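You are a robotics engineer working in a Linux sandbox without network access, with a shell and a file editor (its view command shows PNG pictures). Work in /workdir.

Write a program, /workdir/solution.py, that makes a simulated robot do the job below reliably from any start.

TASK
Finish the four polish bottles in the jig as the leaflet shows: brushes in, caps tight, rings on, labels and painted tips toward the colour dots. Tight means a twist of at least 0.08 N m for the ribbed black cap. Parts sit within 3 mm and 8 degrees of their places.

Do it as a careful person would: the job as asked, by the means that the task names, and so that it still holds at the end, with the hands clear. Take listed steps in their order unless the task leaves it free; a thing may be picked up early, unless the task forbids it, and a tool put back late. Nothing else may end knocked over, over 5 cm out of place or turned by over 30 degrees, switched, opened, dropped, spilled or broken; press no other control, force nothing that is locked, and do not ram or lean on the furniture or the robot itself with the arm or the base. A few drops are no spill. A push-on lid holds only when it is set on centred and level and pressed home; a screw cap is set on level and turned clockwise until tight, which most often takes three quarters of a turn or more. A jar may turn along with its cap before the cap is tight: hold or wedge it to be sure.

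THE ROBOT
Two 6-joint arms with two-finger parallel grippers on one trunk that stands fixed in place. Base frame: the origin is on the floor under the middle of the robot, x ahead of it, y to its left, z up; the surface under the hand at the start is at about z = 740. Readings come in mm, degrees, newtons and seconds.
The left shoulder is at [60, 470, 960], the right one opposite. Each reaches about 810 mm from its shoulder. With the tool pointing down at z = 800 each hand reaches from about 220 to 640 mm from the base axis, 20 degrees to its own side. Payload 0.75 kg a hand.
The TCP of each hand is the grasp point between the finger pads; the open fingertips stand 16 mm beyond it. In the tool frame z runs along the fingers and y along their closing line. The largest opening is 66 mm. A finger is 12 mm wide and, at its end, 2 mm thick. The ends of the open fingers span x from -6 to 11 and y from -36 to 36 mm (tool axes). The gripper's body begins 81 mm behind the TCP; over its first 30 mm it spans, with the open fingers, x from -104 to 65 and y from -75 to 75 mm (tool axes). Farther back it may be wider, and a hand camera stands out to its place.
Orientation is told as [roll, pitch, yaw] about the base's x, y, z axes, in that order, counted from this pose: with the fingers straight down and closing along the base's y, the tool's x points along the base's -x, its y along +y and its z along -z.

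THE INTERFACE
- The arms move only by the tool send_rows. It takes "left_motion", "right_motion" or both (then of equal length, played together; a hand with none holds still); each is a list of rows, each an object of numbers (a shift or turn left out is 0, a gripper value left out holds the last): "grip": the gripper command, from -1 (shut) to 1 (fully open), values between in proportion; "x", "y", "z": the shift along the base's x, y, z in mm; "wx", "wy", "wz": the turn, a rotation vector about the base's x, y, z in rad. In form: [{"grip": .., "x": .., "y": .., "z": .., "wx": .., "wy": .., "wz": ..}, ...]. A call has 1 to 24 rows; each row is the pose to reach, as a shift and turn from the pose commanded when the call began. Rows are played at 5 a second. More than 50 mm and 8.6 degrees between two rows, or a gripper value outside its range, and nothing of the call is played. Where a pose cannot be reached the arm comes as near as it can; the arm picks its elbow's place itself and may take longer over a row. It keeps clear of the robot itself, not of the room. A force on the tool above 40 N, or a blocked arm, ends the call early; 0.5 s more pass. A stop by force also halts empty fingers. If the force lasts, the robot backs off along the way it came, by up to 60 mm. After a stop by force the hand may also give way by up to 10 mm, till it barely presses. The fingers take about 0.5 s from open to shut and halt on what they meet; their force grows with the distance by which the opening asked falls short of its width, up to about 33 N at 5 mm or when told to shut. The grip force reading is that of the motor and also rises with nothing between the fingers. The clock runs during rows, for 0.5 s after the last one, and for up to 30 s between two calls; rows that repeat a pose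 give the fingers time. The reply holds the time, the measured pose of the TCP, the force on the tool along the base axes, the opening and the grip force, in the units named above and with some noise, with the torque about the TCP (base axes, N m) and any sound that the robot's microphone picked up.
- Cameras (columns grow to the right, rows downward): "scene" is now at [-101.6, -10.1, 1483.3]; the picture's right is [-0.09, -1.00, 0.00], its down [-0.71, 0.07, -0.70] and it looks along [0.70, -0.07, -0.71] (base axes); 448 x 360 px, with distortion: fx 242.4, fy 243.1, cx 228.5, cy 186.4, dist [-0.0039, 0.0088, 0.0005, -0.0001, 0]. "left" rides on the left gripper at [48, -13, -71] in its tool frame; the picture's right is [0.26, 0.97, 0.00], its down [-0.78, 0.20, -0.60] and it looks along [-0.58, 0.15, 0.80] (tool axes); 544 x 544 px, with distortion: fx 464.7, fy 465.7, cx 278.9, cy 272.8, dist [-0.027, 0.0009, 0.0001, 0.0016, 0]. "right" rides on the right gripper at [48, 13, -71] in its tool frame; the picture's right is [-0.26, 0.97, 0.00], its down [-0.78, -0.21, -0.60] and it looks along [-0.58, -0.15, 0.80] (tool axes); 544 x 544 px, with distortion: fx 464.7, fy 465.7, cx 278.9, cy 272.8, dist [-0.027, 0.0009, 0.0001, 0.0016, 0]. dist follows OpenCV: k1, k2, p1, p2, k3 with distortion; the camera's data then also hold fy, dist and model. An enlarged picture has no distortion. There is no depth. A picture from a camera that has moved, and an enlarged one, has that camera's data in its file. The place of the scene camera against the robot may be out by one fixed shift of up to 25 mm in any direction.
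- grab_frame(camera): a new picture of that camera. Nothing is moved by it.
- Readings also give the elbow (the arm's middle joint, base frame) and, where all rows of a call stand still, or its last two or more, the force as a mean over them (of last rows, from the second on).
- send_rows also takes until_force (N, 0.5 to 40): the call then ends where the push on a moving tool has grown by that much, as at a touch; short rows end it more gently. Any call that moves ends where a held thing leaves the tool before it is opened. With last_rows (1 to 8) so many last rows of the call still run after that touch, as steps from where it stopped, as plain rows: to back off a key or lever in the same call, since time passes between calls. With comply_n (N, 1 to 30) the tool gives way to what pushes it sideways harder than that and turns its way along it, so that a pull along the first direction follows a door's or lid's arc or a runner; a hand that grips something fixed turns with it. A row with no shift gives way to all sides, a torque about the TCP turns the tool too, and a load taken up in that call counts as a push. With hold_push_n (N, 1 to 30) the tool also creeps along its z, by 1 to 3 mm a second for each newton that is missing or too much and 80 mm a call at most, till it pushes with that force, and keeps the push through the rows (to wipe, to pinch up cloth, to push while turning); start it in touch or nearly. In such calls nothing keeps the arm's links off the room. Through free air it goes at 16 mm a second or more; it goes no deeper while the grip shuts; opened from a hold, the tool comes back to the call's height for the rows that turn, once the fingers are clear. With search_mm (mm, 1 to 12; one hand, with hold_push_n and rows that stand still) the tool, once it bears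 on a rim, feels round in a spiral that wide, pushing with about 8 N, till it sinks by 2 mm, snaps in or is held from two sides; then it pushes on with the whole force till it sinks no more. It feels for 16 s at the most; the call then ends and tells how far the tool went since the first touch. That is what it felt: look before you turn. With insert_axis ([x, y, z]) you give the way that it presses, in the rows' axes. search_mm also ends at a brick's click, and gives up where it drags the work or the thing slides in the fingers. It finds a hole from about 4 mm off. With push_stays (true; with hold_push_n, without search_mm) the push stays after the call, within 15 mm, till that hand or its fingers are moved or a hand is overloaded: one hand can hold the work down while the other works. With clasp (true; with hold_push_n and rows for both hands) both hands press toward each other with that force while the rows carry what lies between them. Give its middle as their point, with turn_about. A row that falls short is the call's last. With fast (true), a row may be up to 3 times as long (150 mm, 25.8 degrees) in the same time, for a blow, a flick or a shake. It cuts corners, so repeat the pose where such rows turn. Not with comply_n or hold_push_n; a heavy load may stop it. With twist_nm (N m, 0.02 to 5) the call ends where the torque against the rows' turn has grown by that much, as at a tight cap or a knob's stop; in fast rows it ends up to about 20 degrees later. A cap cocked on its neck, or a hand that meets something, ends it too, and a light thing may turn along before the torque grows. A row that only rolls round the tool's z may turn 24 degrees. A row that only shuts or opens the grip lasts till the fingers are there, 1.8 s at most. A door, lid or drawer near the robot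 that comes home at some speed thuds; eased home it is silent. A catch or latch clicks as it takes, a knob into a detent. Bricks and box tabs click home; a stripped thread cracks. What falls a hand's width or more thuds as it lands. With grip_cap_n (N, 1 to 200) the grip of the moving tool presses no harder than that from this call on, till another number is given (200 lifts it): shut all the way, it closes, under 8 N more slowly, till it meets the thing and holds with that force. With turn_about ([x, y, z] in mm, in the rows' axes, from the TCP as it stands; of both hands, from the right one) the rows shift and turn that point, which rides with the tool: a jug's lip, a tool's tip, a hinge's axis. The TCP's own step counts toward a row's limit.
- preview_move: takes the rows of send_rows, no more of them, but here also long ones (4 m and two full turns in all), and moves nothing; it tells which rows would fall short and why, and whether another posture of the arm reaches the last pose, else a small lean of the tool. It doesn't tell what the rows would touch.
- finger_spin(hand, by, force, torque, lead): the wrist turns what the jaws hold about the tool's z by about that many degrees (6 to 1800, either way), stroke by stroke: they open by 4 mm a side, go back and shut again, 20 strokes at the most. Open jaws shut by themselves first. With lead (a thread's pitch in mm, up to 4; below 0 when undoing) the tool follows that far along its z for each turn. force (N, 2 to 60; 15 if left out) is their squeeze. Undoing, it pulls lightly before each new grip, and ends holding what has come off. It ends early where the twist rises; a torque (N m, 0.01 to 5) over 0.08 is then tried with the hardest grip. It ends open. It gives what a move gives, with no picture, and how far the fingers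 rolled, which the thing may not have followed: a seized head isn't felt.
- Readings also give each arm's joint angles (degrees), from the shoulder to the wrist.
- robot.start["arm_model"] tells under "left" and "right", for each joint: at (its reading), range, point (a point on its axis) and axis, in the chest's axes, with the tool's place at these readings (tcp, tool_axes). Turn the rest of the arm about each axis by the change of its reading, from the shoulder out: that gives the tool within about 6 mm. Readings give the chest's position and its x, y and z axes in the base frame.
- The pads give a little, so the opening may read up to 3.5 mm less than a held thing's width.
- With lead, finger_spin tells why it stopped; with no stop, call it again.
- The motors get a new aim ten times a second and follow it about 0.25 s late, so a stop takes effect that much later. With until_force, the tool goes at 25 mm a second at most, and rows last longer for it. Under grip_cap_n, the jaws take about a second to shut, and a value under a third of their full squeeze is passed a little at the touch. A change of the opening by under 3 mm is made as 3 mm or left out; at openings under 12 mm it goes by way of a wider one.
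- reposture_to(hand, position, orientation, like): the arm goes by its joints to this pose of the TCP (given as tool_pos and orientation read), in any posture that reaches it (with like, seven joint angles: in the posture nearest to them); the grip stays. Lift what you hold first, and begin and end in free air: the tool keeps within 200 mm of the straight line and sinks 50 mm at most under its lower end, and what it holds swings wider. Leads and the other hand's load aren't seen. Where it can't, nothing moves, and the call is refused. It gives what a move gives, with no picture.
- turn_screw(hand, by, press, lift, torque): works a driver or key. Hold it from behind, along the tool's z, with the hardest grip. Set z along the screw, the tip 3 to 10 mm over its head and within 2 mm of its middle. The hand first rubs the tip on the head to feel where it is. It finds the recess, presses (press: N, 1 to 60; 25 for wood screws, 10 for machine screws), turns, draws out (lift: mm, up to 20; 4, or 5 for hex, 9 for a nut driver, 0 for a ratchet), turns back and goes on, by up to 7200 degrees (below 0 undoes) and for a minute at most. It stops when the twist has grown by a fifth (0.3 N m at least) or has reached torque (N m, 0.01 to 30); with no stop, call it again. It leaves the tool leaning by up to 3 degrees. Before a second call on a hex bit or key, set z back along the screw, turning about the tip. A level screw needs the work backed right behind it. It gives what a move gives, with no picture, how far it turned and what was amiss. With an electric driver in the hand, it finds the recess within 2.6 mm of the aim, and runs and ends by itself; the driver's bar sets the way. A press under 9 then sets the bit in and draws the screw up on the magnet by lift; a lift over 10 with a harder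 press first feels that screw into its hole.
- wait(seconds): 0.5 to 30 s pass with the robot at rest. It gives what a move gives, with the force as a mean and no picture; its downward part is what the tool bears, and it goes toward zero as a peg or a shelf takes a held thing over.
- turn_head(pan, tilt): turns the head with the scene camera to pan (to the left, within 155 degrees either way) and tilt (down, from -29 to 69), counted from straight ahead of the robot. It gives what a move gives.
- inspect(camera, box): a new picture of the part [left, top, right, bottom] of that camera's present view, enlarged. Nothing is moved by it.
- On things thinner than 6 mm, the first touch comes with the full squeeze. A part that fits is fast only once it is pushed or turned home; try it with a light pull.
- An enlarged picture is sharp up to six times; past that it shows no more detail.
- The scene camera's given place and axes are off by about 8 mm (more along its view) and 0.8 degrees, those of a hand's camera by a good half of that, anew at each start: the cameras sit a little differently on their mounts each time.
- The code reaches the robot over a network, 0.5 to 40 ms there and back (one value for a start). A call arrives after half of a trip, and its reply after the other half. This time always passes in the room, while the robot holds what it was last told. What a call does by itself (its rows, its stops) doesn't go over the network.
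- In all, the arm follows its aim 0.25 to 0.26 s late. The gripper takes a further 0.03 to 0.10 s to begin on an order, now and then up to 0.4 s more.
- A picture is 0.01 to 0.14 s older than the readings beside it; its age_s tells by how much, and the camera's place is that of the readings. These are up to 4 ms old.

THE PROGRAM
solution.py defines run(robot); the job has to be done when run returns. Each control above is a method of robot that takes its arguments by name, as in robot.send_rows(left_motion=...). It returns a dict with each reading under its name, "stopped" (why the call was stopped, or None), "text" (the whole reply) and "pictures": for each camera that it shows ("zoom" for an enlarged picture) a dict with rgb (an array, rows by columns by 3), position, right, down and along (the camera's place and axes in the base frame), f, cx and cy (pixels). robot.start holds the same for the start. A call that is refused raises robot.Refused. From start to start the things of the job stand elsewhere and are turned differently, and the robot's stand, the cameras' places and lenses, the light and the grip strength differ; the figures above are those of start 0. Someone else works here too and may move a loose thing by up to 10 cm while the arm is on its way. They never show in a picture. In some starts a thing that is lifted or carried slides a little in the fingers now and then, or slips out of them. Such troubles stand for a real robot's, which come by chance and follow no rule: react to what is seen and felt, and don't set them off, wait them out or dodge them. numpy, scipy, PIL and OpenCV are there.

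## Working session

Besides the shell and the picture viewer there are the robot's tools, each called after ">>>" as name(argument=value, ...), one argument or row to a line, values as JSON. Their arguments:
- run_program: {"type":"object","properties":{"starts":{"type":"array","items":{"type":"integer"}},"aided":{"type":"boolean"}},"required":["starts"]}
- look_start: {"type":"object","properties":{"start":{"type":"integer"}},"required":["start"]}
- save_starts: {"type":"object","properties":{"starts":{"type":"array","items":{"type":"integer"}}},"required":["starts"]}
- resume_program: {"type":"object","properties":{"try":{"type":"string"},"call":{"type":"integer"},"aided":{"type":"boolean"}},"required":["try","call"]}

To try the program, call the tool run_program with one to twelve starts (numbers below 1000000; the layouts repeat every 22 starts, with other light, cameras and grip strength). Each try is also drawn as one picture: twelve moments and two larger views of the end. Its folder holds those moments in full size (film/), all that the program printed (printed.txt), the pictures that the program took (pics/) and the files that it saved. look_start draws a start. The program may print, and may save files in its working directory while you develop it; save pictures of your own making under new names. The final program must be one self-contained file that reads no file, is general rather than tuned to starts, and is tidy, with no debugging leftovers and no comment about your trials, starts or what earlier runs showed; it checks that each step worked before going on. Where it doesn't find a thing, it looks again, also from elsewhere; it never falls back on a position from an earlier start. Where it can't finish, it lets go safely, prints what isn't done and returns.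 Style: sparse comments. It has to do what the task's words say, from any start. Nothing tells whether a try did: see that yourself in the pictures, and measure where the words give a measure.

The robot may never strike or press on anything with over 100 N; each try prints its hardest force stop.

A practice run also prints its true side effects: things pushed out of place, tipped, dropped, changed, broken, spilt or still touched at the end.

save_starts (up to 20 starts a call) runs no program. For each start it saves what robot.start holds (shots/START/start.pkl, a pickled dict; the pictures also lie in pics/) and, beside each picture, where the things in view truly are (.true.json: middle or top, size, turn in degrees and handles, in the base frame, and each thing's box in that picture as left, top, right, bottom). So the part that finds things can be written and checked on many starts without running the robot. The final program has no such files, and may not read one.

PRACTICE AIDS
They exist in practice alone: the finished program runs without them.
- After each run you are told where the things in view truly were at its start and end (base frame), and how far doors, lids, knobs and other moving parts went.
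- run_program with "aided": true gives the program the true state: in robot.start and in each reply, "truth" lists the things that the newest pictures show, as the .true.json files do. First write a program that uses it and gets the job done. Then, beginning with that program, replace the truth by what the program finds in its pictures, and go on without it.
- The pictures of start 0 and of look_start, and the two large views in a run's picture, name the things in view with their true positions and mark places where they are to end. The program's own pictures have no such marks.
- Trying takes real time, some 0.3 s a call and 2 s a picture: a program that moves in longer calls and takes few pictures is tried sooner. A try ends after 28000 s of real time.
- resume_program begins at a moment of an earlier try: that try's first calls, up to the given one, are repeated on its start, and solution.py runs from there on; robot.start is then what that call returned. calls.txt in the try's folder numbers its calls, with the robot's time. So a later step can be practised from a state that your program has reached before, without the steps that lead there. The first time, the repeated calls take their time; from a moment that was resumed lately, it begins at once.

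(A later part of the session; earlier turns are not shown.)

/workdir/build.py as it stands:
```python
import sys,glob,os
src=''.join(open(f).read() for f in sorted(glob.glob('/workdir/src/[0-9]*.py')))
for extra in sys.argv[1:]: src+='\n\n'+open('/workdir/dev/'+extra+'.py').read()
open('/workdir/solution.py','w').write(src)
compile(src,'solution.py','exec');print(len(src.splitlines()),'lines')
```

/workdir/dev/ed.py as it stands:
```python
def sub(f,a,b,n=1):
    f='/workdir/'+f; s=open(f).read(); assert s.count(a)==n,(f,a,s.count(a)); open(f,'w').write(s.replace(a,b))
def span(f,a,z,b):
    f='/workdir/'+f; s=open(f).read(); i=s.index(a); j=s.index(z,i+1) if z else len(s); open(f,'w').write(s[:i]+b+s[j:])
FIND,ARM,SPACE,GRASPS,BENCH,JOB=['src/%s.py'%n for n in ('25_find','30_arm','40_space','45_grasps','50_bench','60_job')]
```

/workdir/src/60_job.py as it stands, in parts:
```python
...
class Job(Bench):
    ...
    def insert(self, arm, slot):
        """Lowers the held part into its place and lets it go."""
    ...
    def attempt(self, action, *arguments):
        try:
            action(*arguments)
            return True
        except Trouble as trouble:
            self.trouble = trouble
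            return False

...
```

```bash
cd /workdir && cat src/20_vision.py src/25_find.py
```

```text
# ------------------------------------------------------------------ vision

def ramp(value, low, high):
    return np.clip((value - low) / (high - low), 0, 1)


def white_balance(rgb):
    """Channel gains that give the plain surroundings one and the same warm grey."""
    pixels = np.float32(rgb[::3, ::3]).reshape(-1, 3)
    top = pixels.max(1)
    plain = pixels[(top > 0.6 * np.percentile(top, 85)) & (pixels.min(1) > 0.7 * top)]
    return np.float32((1, 0.95, 0.93)) / np.median(plain / plain[:, :1], 0)


class View:
    """An undistorted picture with the pose of its camera."""

    def __init__(self, rgb, f, centre, T, screens=(), slop=1.5):
        self.image = np.float32(rgb) * np.float32(160 / max(np.percentile(rgb[::4, ::4].max(2), 85), 60))
        self.f, self.centre, self.T, self.screens = f, np.array(centre, float), T, list(screens)
        self.size = np.array(rgb.shape[1::-1])
        self.slop, self.tones = slop, {}

    @property
    def eye(self):
        return self.T[:3, 3]

    def renew(self):
        """Takes over what has been learnt about the camera's place since."""
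        change = self.camera.place(self.q) @ inv(self.T)
        for body in [self] + self.screens:
            body.T = change @ body.T

    def project(self, points):
        p = (points - self.eye) @ self.T[:3, :3]
        return self.f * p[..., :2] / np.maximum(p[..., 2:], 1.0) + self.centre

    def rays(self, uv):
        uv = np.asarray(uv, float)
        return unit(np.concatenate([(uv - self.centre) / self.f, np.ones_like(uv[..., :1])], -1)) @ self.T[:3, :3].T

    def on_level(self, uv, z):
        rays = self.rays(uv)
        return self.eye + rays * ((z - self.eye[2]) / np.minimum(rays[..., 2], -1e-3))[..., None]

    def scale(self, point):
        """Pixels for a millimetre at that place."""
        return self.f / np.maximum((point - self.eye) @ self.T[:3, 2], 1.0)

    def shows(self, uv, border=3):
        return np.all((uv >= border) & (uv < self.size - border), -1)

    def tone(self, name):
        """For each pixel, how well it matches a tone, from 0 to 1."""
        if not self.tones:
            self.smooth = cv2.GaussianBlur(self.image, (0, 0), 0.8)
            self.tones["hsv"] = cv2.split(cv2.cvtColor(self.smooth, cv2.COLOR_RGB2HSV))
        if name not in self.tones:
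            self.tones[name] = np.float32(tone_match(name, *self.tones["hsv"]))
        return self.tones[name]

    def blobs(self, name, least, known=(), thick=1):
        """Middles and areas of the patches of a tone, leaving out thin lines and the known clouds of points."""
        mask = np.uint8(self.tone(name) > 0.5)
        for points in known:
            stamp(mask, self.project(points.mean(0) + (points - points.mean(0)) * 1.15), 0)
        if thick > 1:
            mask = cv2.morphologyEx(mask, cv2.MORPH_CLOSE, np.ones((thick // 2, thick // 2)))
            mask = cv2.morphologyEx(mask, cv2.MORPH_OPEN, cv2.getStructuringElement(cv2.MORPH_ELLIPSE, (thick, thick)))
        _, _, stats, centres = cv2.connectedComponentsWithStats(mask)
        keep = np.flatnonzero(stats[1:, 4] >= least) + 1
        return centres[keep], stats[keep, 4]


def stamp(canvas, uv, value):
    cv2.fillConvexPoly(canvas, np.int32(np.round(cv2.convexHull(np.float32(uv)) * 8)), value, shift=3)


def tone_match(name, hue, sat, value):
    def band(middle, width):
        return ramp(np.abs(wrap(hue - middle)), width + 4, width - 4)

    if name == "black":
        return ramp(value + sat * value, 125, 85)
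    if name == "white":
        return ramp(sat, 0.35, 0.2) * ramp(value, 60, 100)
    lit = ramp(sat * value, 8, 20)
    if name == "pink":
        return band(335, 22) * ramp(sat, 0.22, 0.34) * lit
    if name == "teal":
        return band(178, 30) * ramp(sat, 0.22, 0.38) * lit
    if name == "purple":
        return band(275, 28) * ramp(sat, 0.25, 0.4) * lit
    if name == "orange":
        return band(12, 14) * ramp(sat, 0.58, 0.7) * lit
    return band(33, 10) * ramp(sat, 0.28, 0.4) * lit


def sample(image, uv):
    uv = np.float32(uv)
    return cv2.remap(image, uv[..., 0], uv[..., 1], cv2.INTER_LINEAR, borderMode=cv2.BORDER_REPLICATE)


def hidden(eye, points, bodies, tones=None, skip=None, grow=1.5):
    """Which points lie behind one of the bodies, or before one of their own tone."""
    reach = norm(points - eye)
    rays = (points - eye) / reach[:, None]
    out = np.zeros(len(points), bool)
    for body in bodies:
        origin, local = apply(inv(body.T), eye), rays @ body.T[:3, :3]
        for solid in body.shape.solids:
            to = solid.centre - origin
            near = np.flatnonzero(to @ to - (local @ to) ** 2 < (solid.radius + grow) ** 2)
            if skip is not None:
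                near = near[skip[near] != id(solid)]
            if len(near):
                entry = solid.entry(origin, local[near], grow)
                out[near] |= entry < reach[near] - 2 * grow - 0.5
                if tones is not None and solid.tone:
                    out[near] |= np.isfinite(entry) & (tones[near] == solid.tone)
    return out


def outline(view, shape, T, others=()):
    """Points on the visible edges of a shape, their outward normals in the picture, their tones."""
    pieces = []
    for solid in shape.solids:
        if solid.traced:
            points = apply(T, solid.points)
            uv = view.project(points)
            loop = cv2.convexHull(np.float32(uv), returnPoints=False)[:, 0]
            loop = np.r_[loop, loop[0]]
            run = np.r_[0, np.cumsum(norm(np.diff(uv[loop], axis=0)) + 1e-6)]
            count = int(np.clip(run[-1] / view.scale(points.mean(0)) / shape.step, 12, 160))
            at = np.interp((np.arange(count) + 0.5) / count * run[-1], run, np.arange(len(run)))
            a, b = points[loop[at.astype(int)]], points[loop[at.astype(int) + 1]]
            pieces.append((a + (b - a) * (at % 1)[:, None], unit(b - a), solid.tone, id(solid)))
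    for mark in shape.marks:
        rays = unit(apply(inv(T), view.eye) - mark.points)
        rise = rays @ mark.facing
        keep = rise > 0.15
        if mark.window:
            radius, level = mark.window
            keep = norm((mark.points * rays[:, 2:] + rays * (level - mark.points[:, 2:]))[:, :2]) < radius * abs(rise)
        along = -mark.along * np.sign(rise)[:, None] @ T[:3, :3].T
        pieces.append((apply(T, mark.points[keep]), along[keep], mark.tone, id(shape.solids[0]) if mark.window else 0))
    counts = [len(piece[0]) for piece in pieces]
    points, along = (np.vstack([piece[i] for piece in pieces]) for i in (0, 1))
    tones = np.repeat(np.array([piece[2] for piece in pieces], object), counts)
    owners = np.repeat([piece[3] for piece in pieces], counts)
    uv = view.project(points)
    normals = unit(view.project(points + 0.1 * along) - uv)[:, ::-1] * (1, -1)
    keep = view.shows(uv) & ~hidden(view.eye, points, others, tones)
    traced = owners != 0
    if len(shape.solids) > 1:
        keep &= ~hidden(view.eye, points, [Body(shape, T)], np.where(traced, tones, None), owners, 0.1)
    return points[keep], normals[keep], tones[keep]


def find_edges(view, uv, normals, tones, radius):
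    """Offset along each normal to the likeliest edge, and how clear that edge is."""
    view.tone("black")
    pitch = max(0.5, radius / 12, min(radius, 5) / 4)
    steps = np.arange(-radius - 5 * pitch, radius + 5.1 * pitch, pitch)
    line = uv[:, None] + normals[:, None] * steps[:, None]
    aside = normals[:, None, ::-1] * (1.5, -1.5)
    profile = sum(sample(view.smooth, line + k * aside) for k in (-1, 0, 1)) / 3
    slope = norm(profile[:, 2:] - profile[:, :-2]) / np.sqrt(2 * pitch)
    before, here, after = slope[:, 3:-5], slope[:, 4:-4], slope[:, 5:-3]
    clear = ramp(here, 1.2, 6) * ((here >= before) & (here > after))
    for tone in set(tones) - {None}:
        rows = tones == tone
        match = profile[rows].max(2) if tone == "black" else sample(view.tone(tone), line[rows])
        inside = (match[:, :-10] + match[:, 2:-8]) / 2
        outside = (match[:, 8:-2] + match[:, 10:]) / 2
        if tone == "black":
            clear[rows] *= ramp(inside / (outside + 5), 0.95, 0.7) * ramp(inside, 135, 95)
        else:
            least = 0.8 * inside if tone == "white" else 0.5 * (1 - outside)
            clear[rows] *= np.maximum(ramp(inside - outside, 0, 0.5), least)
    offsets = steps[5:-5]
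    best = (clear * np.minimum(here, 40) ** 0.3 * np.exp(-(offsets / radius) ** 2)).argmax(1)
    a, b, c, clear = (m[np.arange(len(uv)), best] for m in (before, here, after, clear))
    return offsets[best] + pitch * np.clip((a - c) / np.minimum(2 * (a - 2 * b + c), -1e-6), -1, 1), clear


def pixel_motion(view, points, normals, about):
    """How far points move along their normals in the picture for each part of a step."""
    p = (points - view.eye) @ view.T[:3, :3]
    g = np.c_[normals, -np.sum(normals * p[:, :2], 1) / p[:, 2]] * (view.f / p[:, 2:]) @ view.T[:3, :3].T
    return np.hstack([g, np.radians(np.cross(points - about, g))])


class Fit:
    """A shape drawn onto the edges in pictures, starting from a guess with its covariance.

    The pose is the one that the first picture shows; each other camera may be off a little.
    """

    def __init__(self, views, shape, guess, cov, others=(), reach=4.0, start=None):
        self.shape, self.T, self.cov = shape, guess if start is None else start, cov
        self.score, self.count = 0.0, 0
        prior = np.linalg.inv(block_diag(cov, *[spread(*[view.slop] * 3, 0.3, 0.3, 0.3) for view in views[1:]]))
        slips = np.zeros((len(views), 6))
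        for stage in np.geomspace(reach, 0.6, int(2.5 + 2 * np.log(reach / 0.6))):
            traces = [self.trace(view, moved(self.T, slip), stage, others) for view, slip in zip(views, slips)]
            counts = [len(trace[0]) for trace in traces]
            if counts[0] < 10:
                return
            points, motion, offset, clear = (np.concatenate(column) for column in zip(*traces))
            source = np.repeat(np.arange(len(views)), counts)
            J = np.hstack([motion] + [motion * (source == i)[:, None] for i in range(1, len(views))])
            drift = np.r_[gap(self.T, guess, self.T[:3, 3]), slips[1:].ravel()]
            step = np.zeros(len(prior))
            for width in (0.4, 0.25, 0.15, 0.15):
                weight = 11 * clear / (1 + ((offset - J @ step) / width) ** 2)
                info = (J.T * weight) @ J
                step = np.linalg.solve(info + prior, (J.T * weight) @ offset - prior @ drift)
            self.T = moved(self.T, step[:6])
            slips[1:] += step[6:].reshape(-1, 6)
        self.good = clear / (1 + ((offset - J @ step) / 0.5) ** 4)
        self.scores = [self.good[source == i].sum() / max(count, 1) for i, count in enumerate(counts)]
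        self.score, self.count = self.good.sum() / (len(points) + 2), counts[0]
        self.info, self.cov = info[:6, :6], np.linalg.inv(info + prior)[:6, :6]
        self.poses = [moved(self.T, slip) for slip in slips]
        self.points, self.source = points, source

    @property
    def evidence(self):
        return (self.score - 0.4) * self.count

    def trace(self, view, T, reach, others):
        """Edge points, how they move and how far off they are, in units of the search radius."""
        points, normals, tones = outline(view, self.shape, T, view.screens + list(others))
        if not len(points):
            return points, np.zeros((0, 6)), np.zeros(0), np.zeros(0)
        radius = max(2.0, reach * view.scale(T[:3, 3]))
        offset, clear = find_edges(view, view.project(points), normals, tones, radius)
        return points, pixel_motion(view, points, normals, T[:3, 3]) / radius, offset / radius, clear


def spot_jig(view, guess=None, cov=None, filled=()):
    """The pose of the jig that puts its dots, or the bottles in filled pockets, on blobs of their colours; or None."""
    spots = []
    for slot, colour in enumerate(COLOURS):
        uv, area = view.blobs(colour, 15)
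        anchor, least, most = (POCKETS[slot] + Z * 12, 250, 2000) if slot in filled else (DOTS[slot], 60, 300)
        places = view.on_level(uv, JIG_TOP + anchor[2])
        slant = np.abs(view.rays(uv)[:, 2]) / (view.rays(uv) @ view.T[:3, 2])
        size = area / view.scale(places) ** 2 / slant
        near = True if guess is None else norm(places - apply(guess, anchor)) < 60
        keep = (size > least) & (size < most) & near
        spots.append([None] + [(slot, pixel, place @ (1, 1j, 0), anchor @ (1, 1j, 0))
                               for pixel, place in zip(uv[keep], places[keep])][:6])
    best = (1, None)
    for choice in itertools.product(*spots):
        if choice.count(None) < (2 if guess is None else 3):
            have, uv, places, anchors = map(np.array, zip(*filter(None, choice)))
            spin, origin = np.linalg.lstsq(np.c_[anchors, np.ones(len(have))], places, rcond=None)[0]
            miss = np.abs(places - origin - spin * anchors).max()
            worth = len(have) - miss / (8 if filled else 4) - 6 * abs(abs(spin) - 1)
            if worth > best[0]:
                best = (worth, flat(origin.real, origin.imag, JIG_TOP, np.angle(spin, deg=True)), have, uv)
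    if best[1] is None:
        return None
    _, T, have, uv = best
    if guess is None:
        return T
    T, prior = guess, np.linalg.inv(cov)
    for _ in range(5):
        points = apply(T, DOTS[have])
        J = np.vstack([pixel_motion(view, points, np.tile(n, (len(have), 1)), T[:3, 3]) for n in np.eye(2)])
        miss = (uv - view.project(points)).T.ravel()
        T = moved(T, np.linalg.solve(J.T @ J + prior, J.T @ miss - prior @ gap(T, guess, T[:3, 3])))
    return T


def spot_board(view, shape, others, last=None):
    """Fits a board to the largest patch of wood; its brushes, or else its last pose, tell which way round it lies."""
    wood = cv2.morphologyEx(np.uint8(view.tone("wood") > 0.5), cv2.MORPH_OPEN, np.ones((5, 5)))
    patches = cv2.findContours(wood, cv2.RETR_EXTERNAL, cv2.CHAIN_APPROX_SIMPLE)[0]
    if not patches:
        return None
    border = view.on_level(max(patches, key=cv2.contourArea)[:, 0], TABLE + 8)
    (x, y), (a, b), yaw = cv2.minAreaRect(np.float32(border[:, :2]))
    cov = spread(20, 20, 8, 1, 1, 5)
    fits = [Fit([view], shape, flat(x, y, TABLE + 8, yaw + 90 * (b > a) + flip), cov, others, 25) for flip in (0, 180)]
    if last:
        best = max(fits, key=lambda fit: fit.T[:3, 0] @ last.T[:3, 0])
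    else:
        best = max(fits, key=lambda fit: fit.score + 0.1 * (shape is BRUSH_BOARD) * len(racked_brushes(view, fit.T)))
    return best if best.score > 0.45 else None


def racked_brushes(view, T):
    """The holes of the rack over which a white head shows."""
    holes = apply(T, RACK_HOLES)
    heads = holes[:, None] + lathe((2.5, 16), (2.5, 22))
    white = [sample(view.tone("white"), view.project(heads + d)).mean(1) for d in grid((-3, 0, 3), (-3, 0, 3), [0])]
    return holes[np.max(white, 0) > 0.5]


def detect_racked(views, at, span, board):
    """The best fit of a brush that hangs in the rack near a point."""
    def fit_at(start, views):
        rack = Body(board.shape, shifted(board.T, start - at))
        return Fit(views, BRUSH, pose(start), spread(5, 5, 1.5, 0.7, 0.7, 1), [rack], 3.5)

    steps = np.linspace(-span, span, span // 3 + 1)
    best = max((fit_at(at + d, views[:1]) for d in grid(steps, steps, [0])), key=lambda fit: fit.score)
    return fit_at(best.T[:3, 3], views)


def floor_at(point, supports):
    for body in supports:
        solid = body.shape.solids[0]
        if solid.distance(np.r_[apply(inv(body.T), point)[:2], solid.centre[2]]) < 0:
            return body.at[2]
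    return TABLE


def detect_fallen(views, at, span, others, supports, last):
    """The best fit of a brush that lies near a point with its bristles on a dark speck, or None."""
    view, fits = views[0], []
    for speck in view.blobs("black", 6)[0]:
        for floor in {TABLE} | {body.at[2] for body in supports}:
            tip = view.on_level(speck, floor + 2.4)
            if norm((tip - at)[:2]) < span + 22 and floor_at(tip, supports) == floor:
                fits += [Fit([view], BRUSH, pose(tip - R @ BRISTLES, R), spread(2, 2, 1, 4, 4, 4), others, 2.5)
                         for R in BRUSH.attitudes]
    starts = [fit.T for fit in sorted(fits, key=lambda fit: -fit.score)[:2]]
    starts += [shifted(T, d) for T in last for d in grid((-4, 0, 4), (-4, 0, 4), [0])]
    fits = [Fit(views, BRUSH, T, spread(4, 4, 2, 6, 6, 6), others, 2.5) for T in starts]
    for fit in fits:
        bristles = apply(fit.T, BRISTLES + np.outer(range(-3, 4), Z))
        dark = max(sample(seen.tone("black"), seen.project(bristles)[None]).mean() for seen in views)
        fit.score = (fit.score + 0.08) * ramp(dark, 0.1, 0.5) * ramp(fit.count, 45, 75)
    return max(fits, key=lambda fit: fit.score, default=None)


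def levelled(shape, T, within=10):
    """The pose made exactly upright or lying if it nearly is, else None."""
    R = T[:3, :3]
    axes = {"bottle": (X, -X, Y, -Y, Z), "ring": (Z, -Z), "cap": (Z, -Z, unit(R[2] * (1, 1, 0)))}.get(shape.name, ())
    for axis in axes:
        tilt = angle(R @ axis, Z)
        if tilt < within and norm(axis) > 0:
            return pose(T[:3, 3], turn(unit(np.cross(R @ axis, Z)) * tilt) @ R)
    return None


def grounded(shape, T, eye, floor):
    """The pose slid along the line of sight till the thing touches that level."""
    ray = T[:3, 3] - eye
    return shifted(T, ray / ray[2] * (floor - apply(T, shape.points)[:, 2].min()))


def at_rest(views, shape, T, others, supports, reach):
    """Fits of a thing that lies level or leans on something, marked down as far as they are unlikely."""
    def nearest(fit):
        filled = apply(fit.T, shape.surface)
        return min([solid.distance(apply(inv(body.T), filled)).min()
                    for body in supports for solid in body.shape.solids], default=9.0)

    level, eye = levelled(shape, T), views[0].eye
    fits = []
    if level is not None:
        for floor in {TABLE} | {body.at[2] for body in supports}:
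            guess = grounded(shape, level, eye, floor)
            if any(floor_at(guess[:3, 3] + d, supports) == floor for d in circle(4, 0, 4)):
                fits.append(Fit(views, shape, guess, spread(6, 6, 1, 0.4, 0.4, 10), others, reach + 1))
    if level is None or angle(level[:3, 2], T[:3, 2]) > 3:
        fit = Fit(views, shape, grounded(shape, T, eye, TABLE), spread(8, 8, 3, 10, 10, 12), others, reach)
        fit = Fit(views, shape, grounded(shape, fit.T, eye, TABLE), spread(6, 6, 1.5, 8, 8, 8), others, 1.5, fit.T)
        fit.score -= 0.03 + 0.07 * ramp(nearest(fit), 2, 5)
        fits.append(fit)
    for fit in fits:
        fit.score -= 0.2 * ramp(-nearest(fit), 2.5, 6) + 0.05 * (shape.name == "ring" and fit.T[2, 2] < 0.5)
    return fits


def proposals(view, shape, at, span, others, count):
    """Poses near a point in which the shape covers the most of its tone."""
    half = int(shape.radius * 1.15 + 2)
    size = 2 * (half + int(span)) + 1
    patch = View(np.zeros((size, size, 3), np.uint8), norm(at - view.eye), (size // 2, size // 2),
                 pose(view.eye, frame_with_z(at - view.eye, view.T[:3, 0])))
    pixels = grid(range(size), range(size))[:, ::-1]
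    rays = patch.rays(pixels)
    uv = view.project(view.eye + 100 * rays).reshape(size, size, 2)
    blur = max(0.4 * view.scale(at), 0.3)
    own, white = (sample(cv2.GaussianBlur(view.tone(name), (0, 0), blur), uv) for name in (shape.tone, "white"))
    if shape.name == "cap":
        own = cv2.morphologyEx(own, cv2.MORPH_CLOSE, np.ones((4, 4)))
    if shape.name == "bottle":
        own = np.maximum(own, white * cv2.morphologyEx(own, cv2.MORPH_CLOSE, np.ones((17, 17))) * 0.6)
    tones = np.full(len(rays), shape.tone, object)
    known = view.shows(uv) & ~hidden(view.eye, view.eye + (patch.f - 8) * rays, view.screens + others,
                                     tones, grow=0.5).reshape(size, size)
    evidence = [np.float32((own - 0.3) * known), np.float32(0.7 * (white - 0.5) * known)]
    found = []
    for R in shape.attitudes:
        T, canvas = pose(at, R), np.zeros((size, size), np.uint8)
        for solid in sorted(shape.solids, key=lambda solid: -norm(apply(T, solid.centre) - view.eye)):
            stamp(canvas, patch.project(apply(T, solid.points)), 1 + (solid.tone != shape.tone))
        rims = [np.float32(patch.project(apply(T, mark.points))) for mark in shape.marks if mark.window]
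        if rims:
            area, hole = cv2.intersectConvexConvex(*map(cv2.convexHull, rims))
            if area > 4:
                stamp(canvas, hole, 0)
        canvas = canvas[size // 2 - half:size // 2 + half + 1, size // 2 - half:size // 2 + half + 1]
        match = sum(cv2.matchTemplate(evidence[i - 1], np.float32(canvas == i), cv2.TM_CCORR)
                    for i in range(1, canvas.max() + 1))
        _, worth, _, corner = cv2.minMaxLoc(match)
        found.append((worth, pose(view.eye + patch.f * patch.rays(np.add(corner, half)), R)))
    chosen = {True: [], False: []}
    for worth, T in sorted(found, key=lambda option: -option[0]):
        steady = levelled(shape, T) is not None
        group = chosen[steady]
        if worth > 50 and len(group) < count and all(differ(shape, T, U) for U in group):
            group.append(T)
    return chosen[True] + chosen[False]


def differ(shape, A, B):
    if norm(A[:3, 3] - B[:3, 3]) > 6:
        return True
    R = A[:3, :3].T @ B[:3, :3]
    spin = abs(wrap(heading(R[:, 0]), 90 if shape.name == "bottle" else 360))
    return R[2, 2] < 0.92 or (spin > 22 and shape.name in ("bottle", "ring"))


def turned_over(T):
    return T @ pose(R=turn(X * 180))


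def detect(views, shape, at, span, others, supports, last=()):
    """The best fit of a thing that rests near a point or in one of its last poses, or None."""
    if shape is BRUSH:
        return detect_fallen(views, at, span, others, supports, last)
    fits = []
    for view in views[:2]:
        for T in proposals(view, shape, at, span, others, 5 if shape.name == "bottle" else 3):
            tries = at_rest([view], shape, T, others, supports, 3.5)
            fits += sorted(tries, key=lambda fit: -fit.score)[:2]
    starts = []
    for fit in sorted(fits, key=lambda fit: -fit.score):
        if fit.score > 0.2 and len(starts) < 6 and all(differ(shape, fit.T, T) for T in starts):
            starts.append(fit.T)
    if shape.name == "cap":
        starts = starts[:3] + [T @ pose(Z * along) for T in starts[:1] for along in (-5, 5)]
        starts += [turned_over(T) for T in starts]
    fits = [fit for T in starts + list(last) for fit in at_rest(views, shape, T, others, supports, 3.0)]
    seats = [body.T @ pose(seat) for body in supports if body.shape is JIG for seat in BOTTLE_SEATS]
    for seat in seats:
        away = norm((seat[:3, 3] - at)[:2]) - span
        if shape.name == "bottle" and away < 10:
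            fits.append(Fit(views, shape, seat, spread(4, 4, 2, 1, 1, 3), others, 5))
        if shape.name == "ring" and away < 40:
            fits.append(max((Fit(views, shape, seat @ flat(0, 0, SEATS["ring"], spin), spread(3, 3, 3, 3, 3, 12), others)
                             for spin in around(12)), key=lambda fit: fit.evidence))
    return max(fits, key=lambda fit: fit.score, default=None)


def patch_values(view, image, T, points, facing, others):
    """The picture's values at those points of a face that show, and how squarely it is seen."""
    points = apply(T, points)
    uv = view.project(points)
    shown = view.shows(uv) & ~hidden(view.eye, points, view.screens + others, grow=1.0)
    weight = ramp(unit(view.eye - points.mean(0)) @ T[:3, :3] @ facing, 0.2, 0.45) * ramp(shown.mean(), 0.2, 0.5)
    return (np.median(sample(image, uv[None, shown])), weight) if weight else (0.0, 0.0)


def quarter(T, count):
    return T @ pose(R=turn(Z * 90 * count))


def label_signs(view, T, colour, others):
    """For each side of a bottle: above 0 where the label shows, below 0 where there is none."""
    def values(image, heights):
        points = grid(range(-8, 9, 2), [-14], heights)
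        return np.array([patch_values(view, image, quarter(T, k), points, -Y, others) for k in range(4)]).T

    middle, low = range(-4, 6), range(-19, -9)
    (own, weight), (white, _) = values(view.tone(colour), middle), values(view.tone("white"), middle)
    grey, foot = (values(view.smooth.min(2), heights)[0] for heights in (middle, low))
    paler = (values(view.tone(colour), low)[0] > 0.5) * ramp(grey / (foot + 5), 1.2, 1.45)
    return weight * np.where(own > 0.6, -1, (own < 0.3) * np.maximum(paler, 0.6 * (white > 0.7)))


def bore_signs(view, T, others):
    """For the lower and the upper end of a cap: above 0 where the bore shows, below 0 where it is shut."""
    view.tone("black")
    signs = np.zeros(2)
    for k, end in enumerate((-1, 1)):
        (inner, weight), (rim, seen) = (
            patch_values(view, view.smooth.sum(2), T, lathe(*[(r, 18 * end) for r in radii]), Z * end, others)
            for radii in ((2, 3.5, 5), (7.6, 8.2)))
        signs[k] = min(weight, seen) * (2 * ramp(inner / max(rim, 1), 0.93, 0.8) - 1)
    return signs
```

```bash
cd /workdir && cat > dev/e1.py <<'EOF'
import sys; sys.path.insert(0,'dev')
from ed import *
sub(JOB, "        except Trouble as trouble:\n            self.trouble = trouble\n", "        except (Trouble, ValueError) as trouble:\n            self.trouble = trouble\n")
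EOF
python3 dev/e1.py && cat dev/trace.py && python3 -c "import numpy as np; print(np.__version__, issubclass(np.linalg.LinAlgError, ValueError))" && python3 build.py log trace
```

```text
def traced(cls, name, show=lambda self, a, k, r: ''):
    f = getattr(cls, name)
    def g(self, *a, **k):
        r = f(self, *a, **k)
        text = show(self, a, k, r)
        if text is not None: say(name, text)
        return r
    setattr(cls, name, g)
def brief(T): return f"({T[0,3]:.1f},{T[1,3]:.1f},{T[2,3]:.1f}) yaw {heading(T[:3,0]):.0f} tilt {angle(T[:3,2],Z):.1f}"
def nm(p): return f"{p.colour[:3]}-{p.kind}"
def truth(name, near=None, within=25):
    return [(t['centre'], t['yaw'], t['tilt']) for t in LOG.get('last', []) if name in t['name'] and (near is None or norm(np.array(t['centre']) - near) < within)]
def true_of(p, within=30): return truth({'cap': 'ribbed', 'brush': 'bottle brush', 'ring': f'{p.colour} swatch', 'bottle': f'{p.colour} bottle'}[p.kind], p.at, within if p.kind in ('cap', 'brush') else 999)
traced(Bench, 'find_jig', lambda s, a, k, r: brief(s.jig.T) + f' remote {remoteness(state_of(s.jig.T)):.0f} {truth("capping")}')
traced(Bench, 'sight_jig', lambda s, a, k, r: (f'{a[0].camera.name} FAILED' if not r else None if r.score > .7 and norm(gap(r.T, s.jig.T, apply(r.T, POCKETS[2]))[:3]) < 4 else f'{a[0].camera.name} {r.score:.2f} n{r.count} res {gap(r.T,s.jig.T)}'))
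traced(Bench, 'find_boards', lambda s, a, k, r: ' | '.join(brief(b.T) for b in s.boards) + f' racked {sum(p.racked for p in s.parts)}')
traced(Bench, 'survey', lambda s, a, k, r: f'missing {[(x.name,x.tone,n) for x,n in s.missing()]}')
traced(Bench, 'search', lambda s, a, k, r: f'missing {[(x.name,x.tone,n) for x,n in s.missing()]}')
traced(Bench, 'locate', lambda s, a, k, r: f'{nm(a[0])} {brief(a[0].T)} views {len(a[0].views)} oriented {a[0].oriented} {true_of(a[0])}')
traced(Bench, 'sight_fingers', lambda s, a, k, r: f'{a[0].name} {a[0].sighted} {a[0].errors[9:]}')
traced(Job, 'pull', lambda s, a, k, r: f'{a[0].name} slot {a[1]} to {a[2]}')
traced(Job, 'plan', lambda s, a, k, r: f'{nm(a[0])} {r.arm.name} final {r.final} cost {r.cost:.1f} w {r.width} open {r.opening:.0f} tilt {angle((a[0].T@r.reach)[:3,2],-Z):.0f}/{angle((r.target@r.grasp)[:3,2],-Z):.0f} to {brief(r.target)}')
traced(Job, 'twirl')
traced(Job, 'sight_seated', lambda s, a, k, r: None if r.score > .55 and norm(gap(r.T, a[2])[:3]) < 2.3 and abs(gap(r.T, a[2])[5]) < 4 and r.cov[5, 5] < 2 or a[1].kind == 'brush' else f'{r.score:.2f} n{r.count} {np.round(gap(r.T, a[2]), 1)} {r.cov[5, 5]:.1f}')
traced(Job, 'grasp', lambda s, a, k, r: f'{nm(a[0])} {brief(a[0].T)} opening {a[1].arm.opening} held {gap(a[1].arm.held,inv(a[1].grasp))[:3]}')
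_sl = Job.sight_load
def sl(self, arm, view, *a):
    h = arm.held; r = _sl(self, arm, view, *a); record(view, r); d = gap(arm.held, h)
    say('sight_load', (f'{r.score:.2f} n{r.count} {np.round(d,1)}' + ' SLID' * bool(norm(d[:3]) > 4 or norm(d[3:]) > 6) if r else 'NONE'), view.camera.name * (view.camera is not arm))
    if a: say('  load tilt %.1f' % angle((arm.tool() @ arm.held)[:3, 2], Z), (arm.tool() @ arm.held)[:3, 3], truth({'cap': 'ribbed', 'brush': 'bottle brush'}.get(arm.load.kind, arm.load.colour), arm.tool()[:3, 3], 50))
    return r
Job.sight_load = sl
traced(Job, 'lower', lambda s, a, k, r: f'short {r:.1f} miss {np.round(a[0].miss(a[1],a[2]),1)} F {a[0].force}')
traced(Job, 'rock', lambda s, a, k, r: str(r))
traced(Job, 'sight_stack', lambda s, a, k, r: 'FAILED' if r is None else None if norm((inv(s.jig.T)@r)[:3,3]-POCKETS[a[1]]-Z*8) < 2 else f'off jig {(inv(s.jig.T)@r)[:3,3]-POCKETS[a[1]]} yaw {heading((inv(s.jig.T)@r)[:3,0]):.1f}')
traced(Job, 'confirm', lambda s, a, k, r: f'OK {nm(a[0])} {a[0].slot} {true_of(a[0])} jig {truth("capping")}')
_nudge = Arm.nudge
def nudge(self, step, point=PAD, rows=1):
    T = self.tool(); r = _nudge(self, step, point, rows)
    if LOG.get('fine'): say('   ', sys._getframe(1).f_code.co_name, 'step', step[:3], 'went', gap(self.tool(), T, apply(T, point))[:3], 'push %.1f' % self.push(), 'F', self.force)
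    return r
Arm.nudge = nudge
_settle = Arm.settle
def settle(self, T, point=PAD, *a, **k):
    n = LOG['n']; _settle(self, T, point, *a, **k); m = self.miss(T, point)
    if norm(m[:2]) > 1.3 or LOG.get('fine'): say('settle', LOG['n'] - n, np.round(m, 1))
Arm.settle = settle
traced(Job, 'sight_cap', lambda s, a, k, r: f'height {r[1][2,3]-r[0][2]:.1f} lean {angle(r[1][:3,2],Z):.0f} truth {truth("ribbed", r[0]+Z*35)} jig {truth("capping")}')
_screw = Job.screw
def screw(self, arm, at):
    n = LOG['n']; r = _screw(self, arm, at)
    tw = [m[2][arm.name + '_moment'][2] for m in LOG['moves'] if m[0] > n]
    say('screw', '%.2f' % r, 'calls', len(tw), 'idle', tw[:5], 'median %.2f' % np.median(tw), 'last', tw[-9:]); return r
Job.screw = screw
traced(Job, 'stroke', lambda s, a, k, r: f'{r:.2f} q5 {a[0].q[5]:.0f}' if r else None)
_attempt = Job.attempt
def attempt(self, action, *a):
    try: r = _attempt(self, action, *a)
    except Exception: dump(); say('CRASH', traceback.format_exc()); raise
    if not r: say('TROUBLE', action.__name__, [x for x in a if isinstance(x, (str, int))], self.trouble)
    save(self, f'{action.__name__} {[x for x in a if isinstance(x, (str, int))]}', quiet=r and action.__name__ == 'advance' and not self.finished(*a))
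    return r
Job.attempt = attempt
_Job, _run = Job, run
def run(robot):
    global Job
    robot = Proxy(robot); B = restore(robot)
    if B:
        for p in B.parts: p.views = []
        B.prepare = lambda: None
        _init = _Job.__init__
        _Job.__init__ = lambda self, robot: self.__dict__.update({k: v for k, v in B.__dict__.items() if k != 'prepare'})
        _Job.prepare = lambda self: None
    _run(robot); say('END real %.0f cpu %.0f' % (time.time() - _t0, time.process_time())); dump()
2.3.5 True
2526 lines
```

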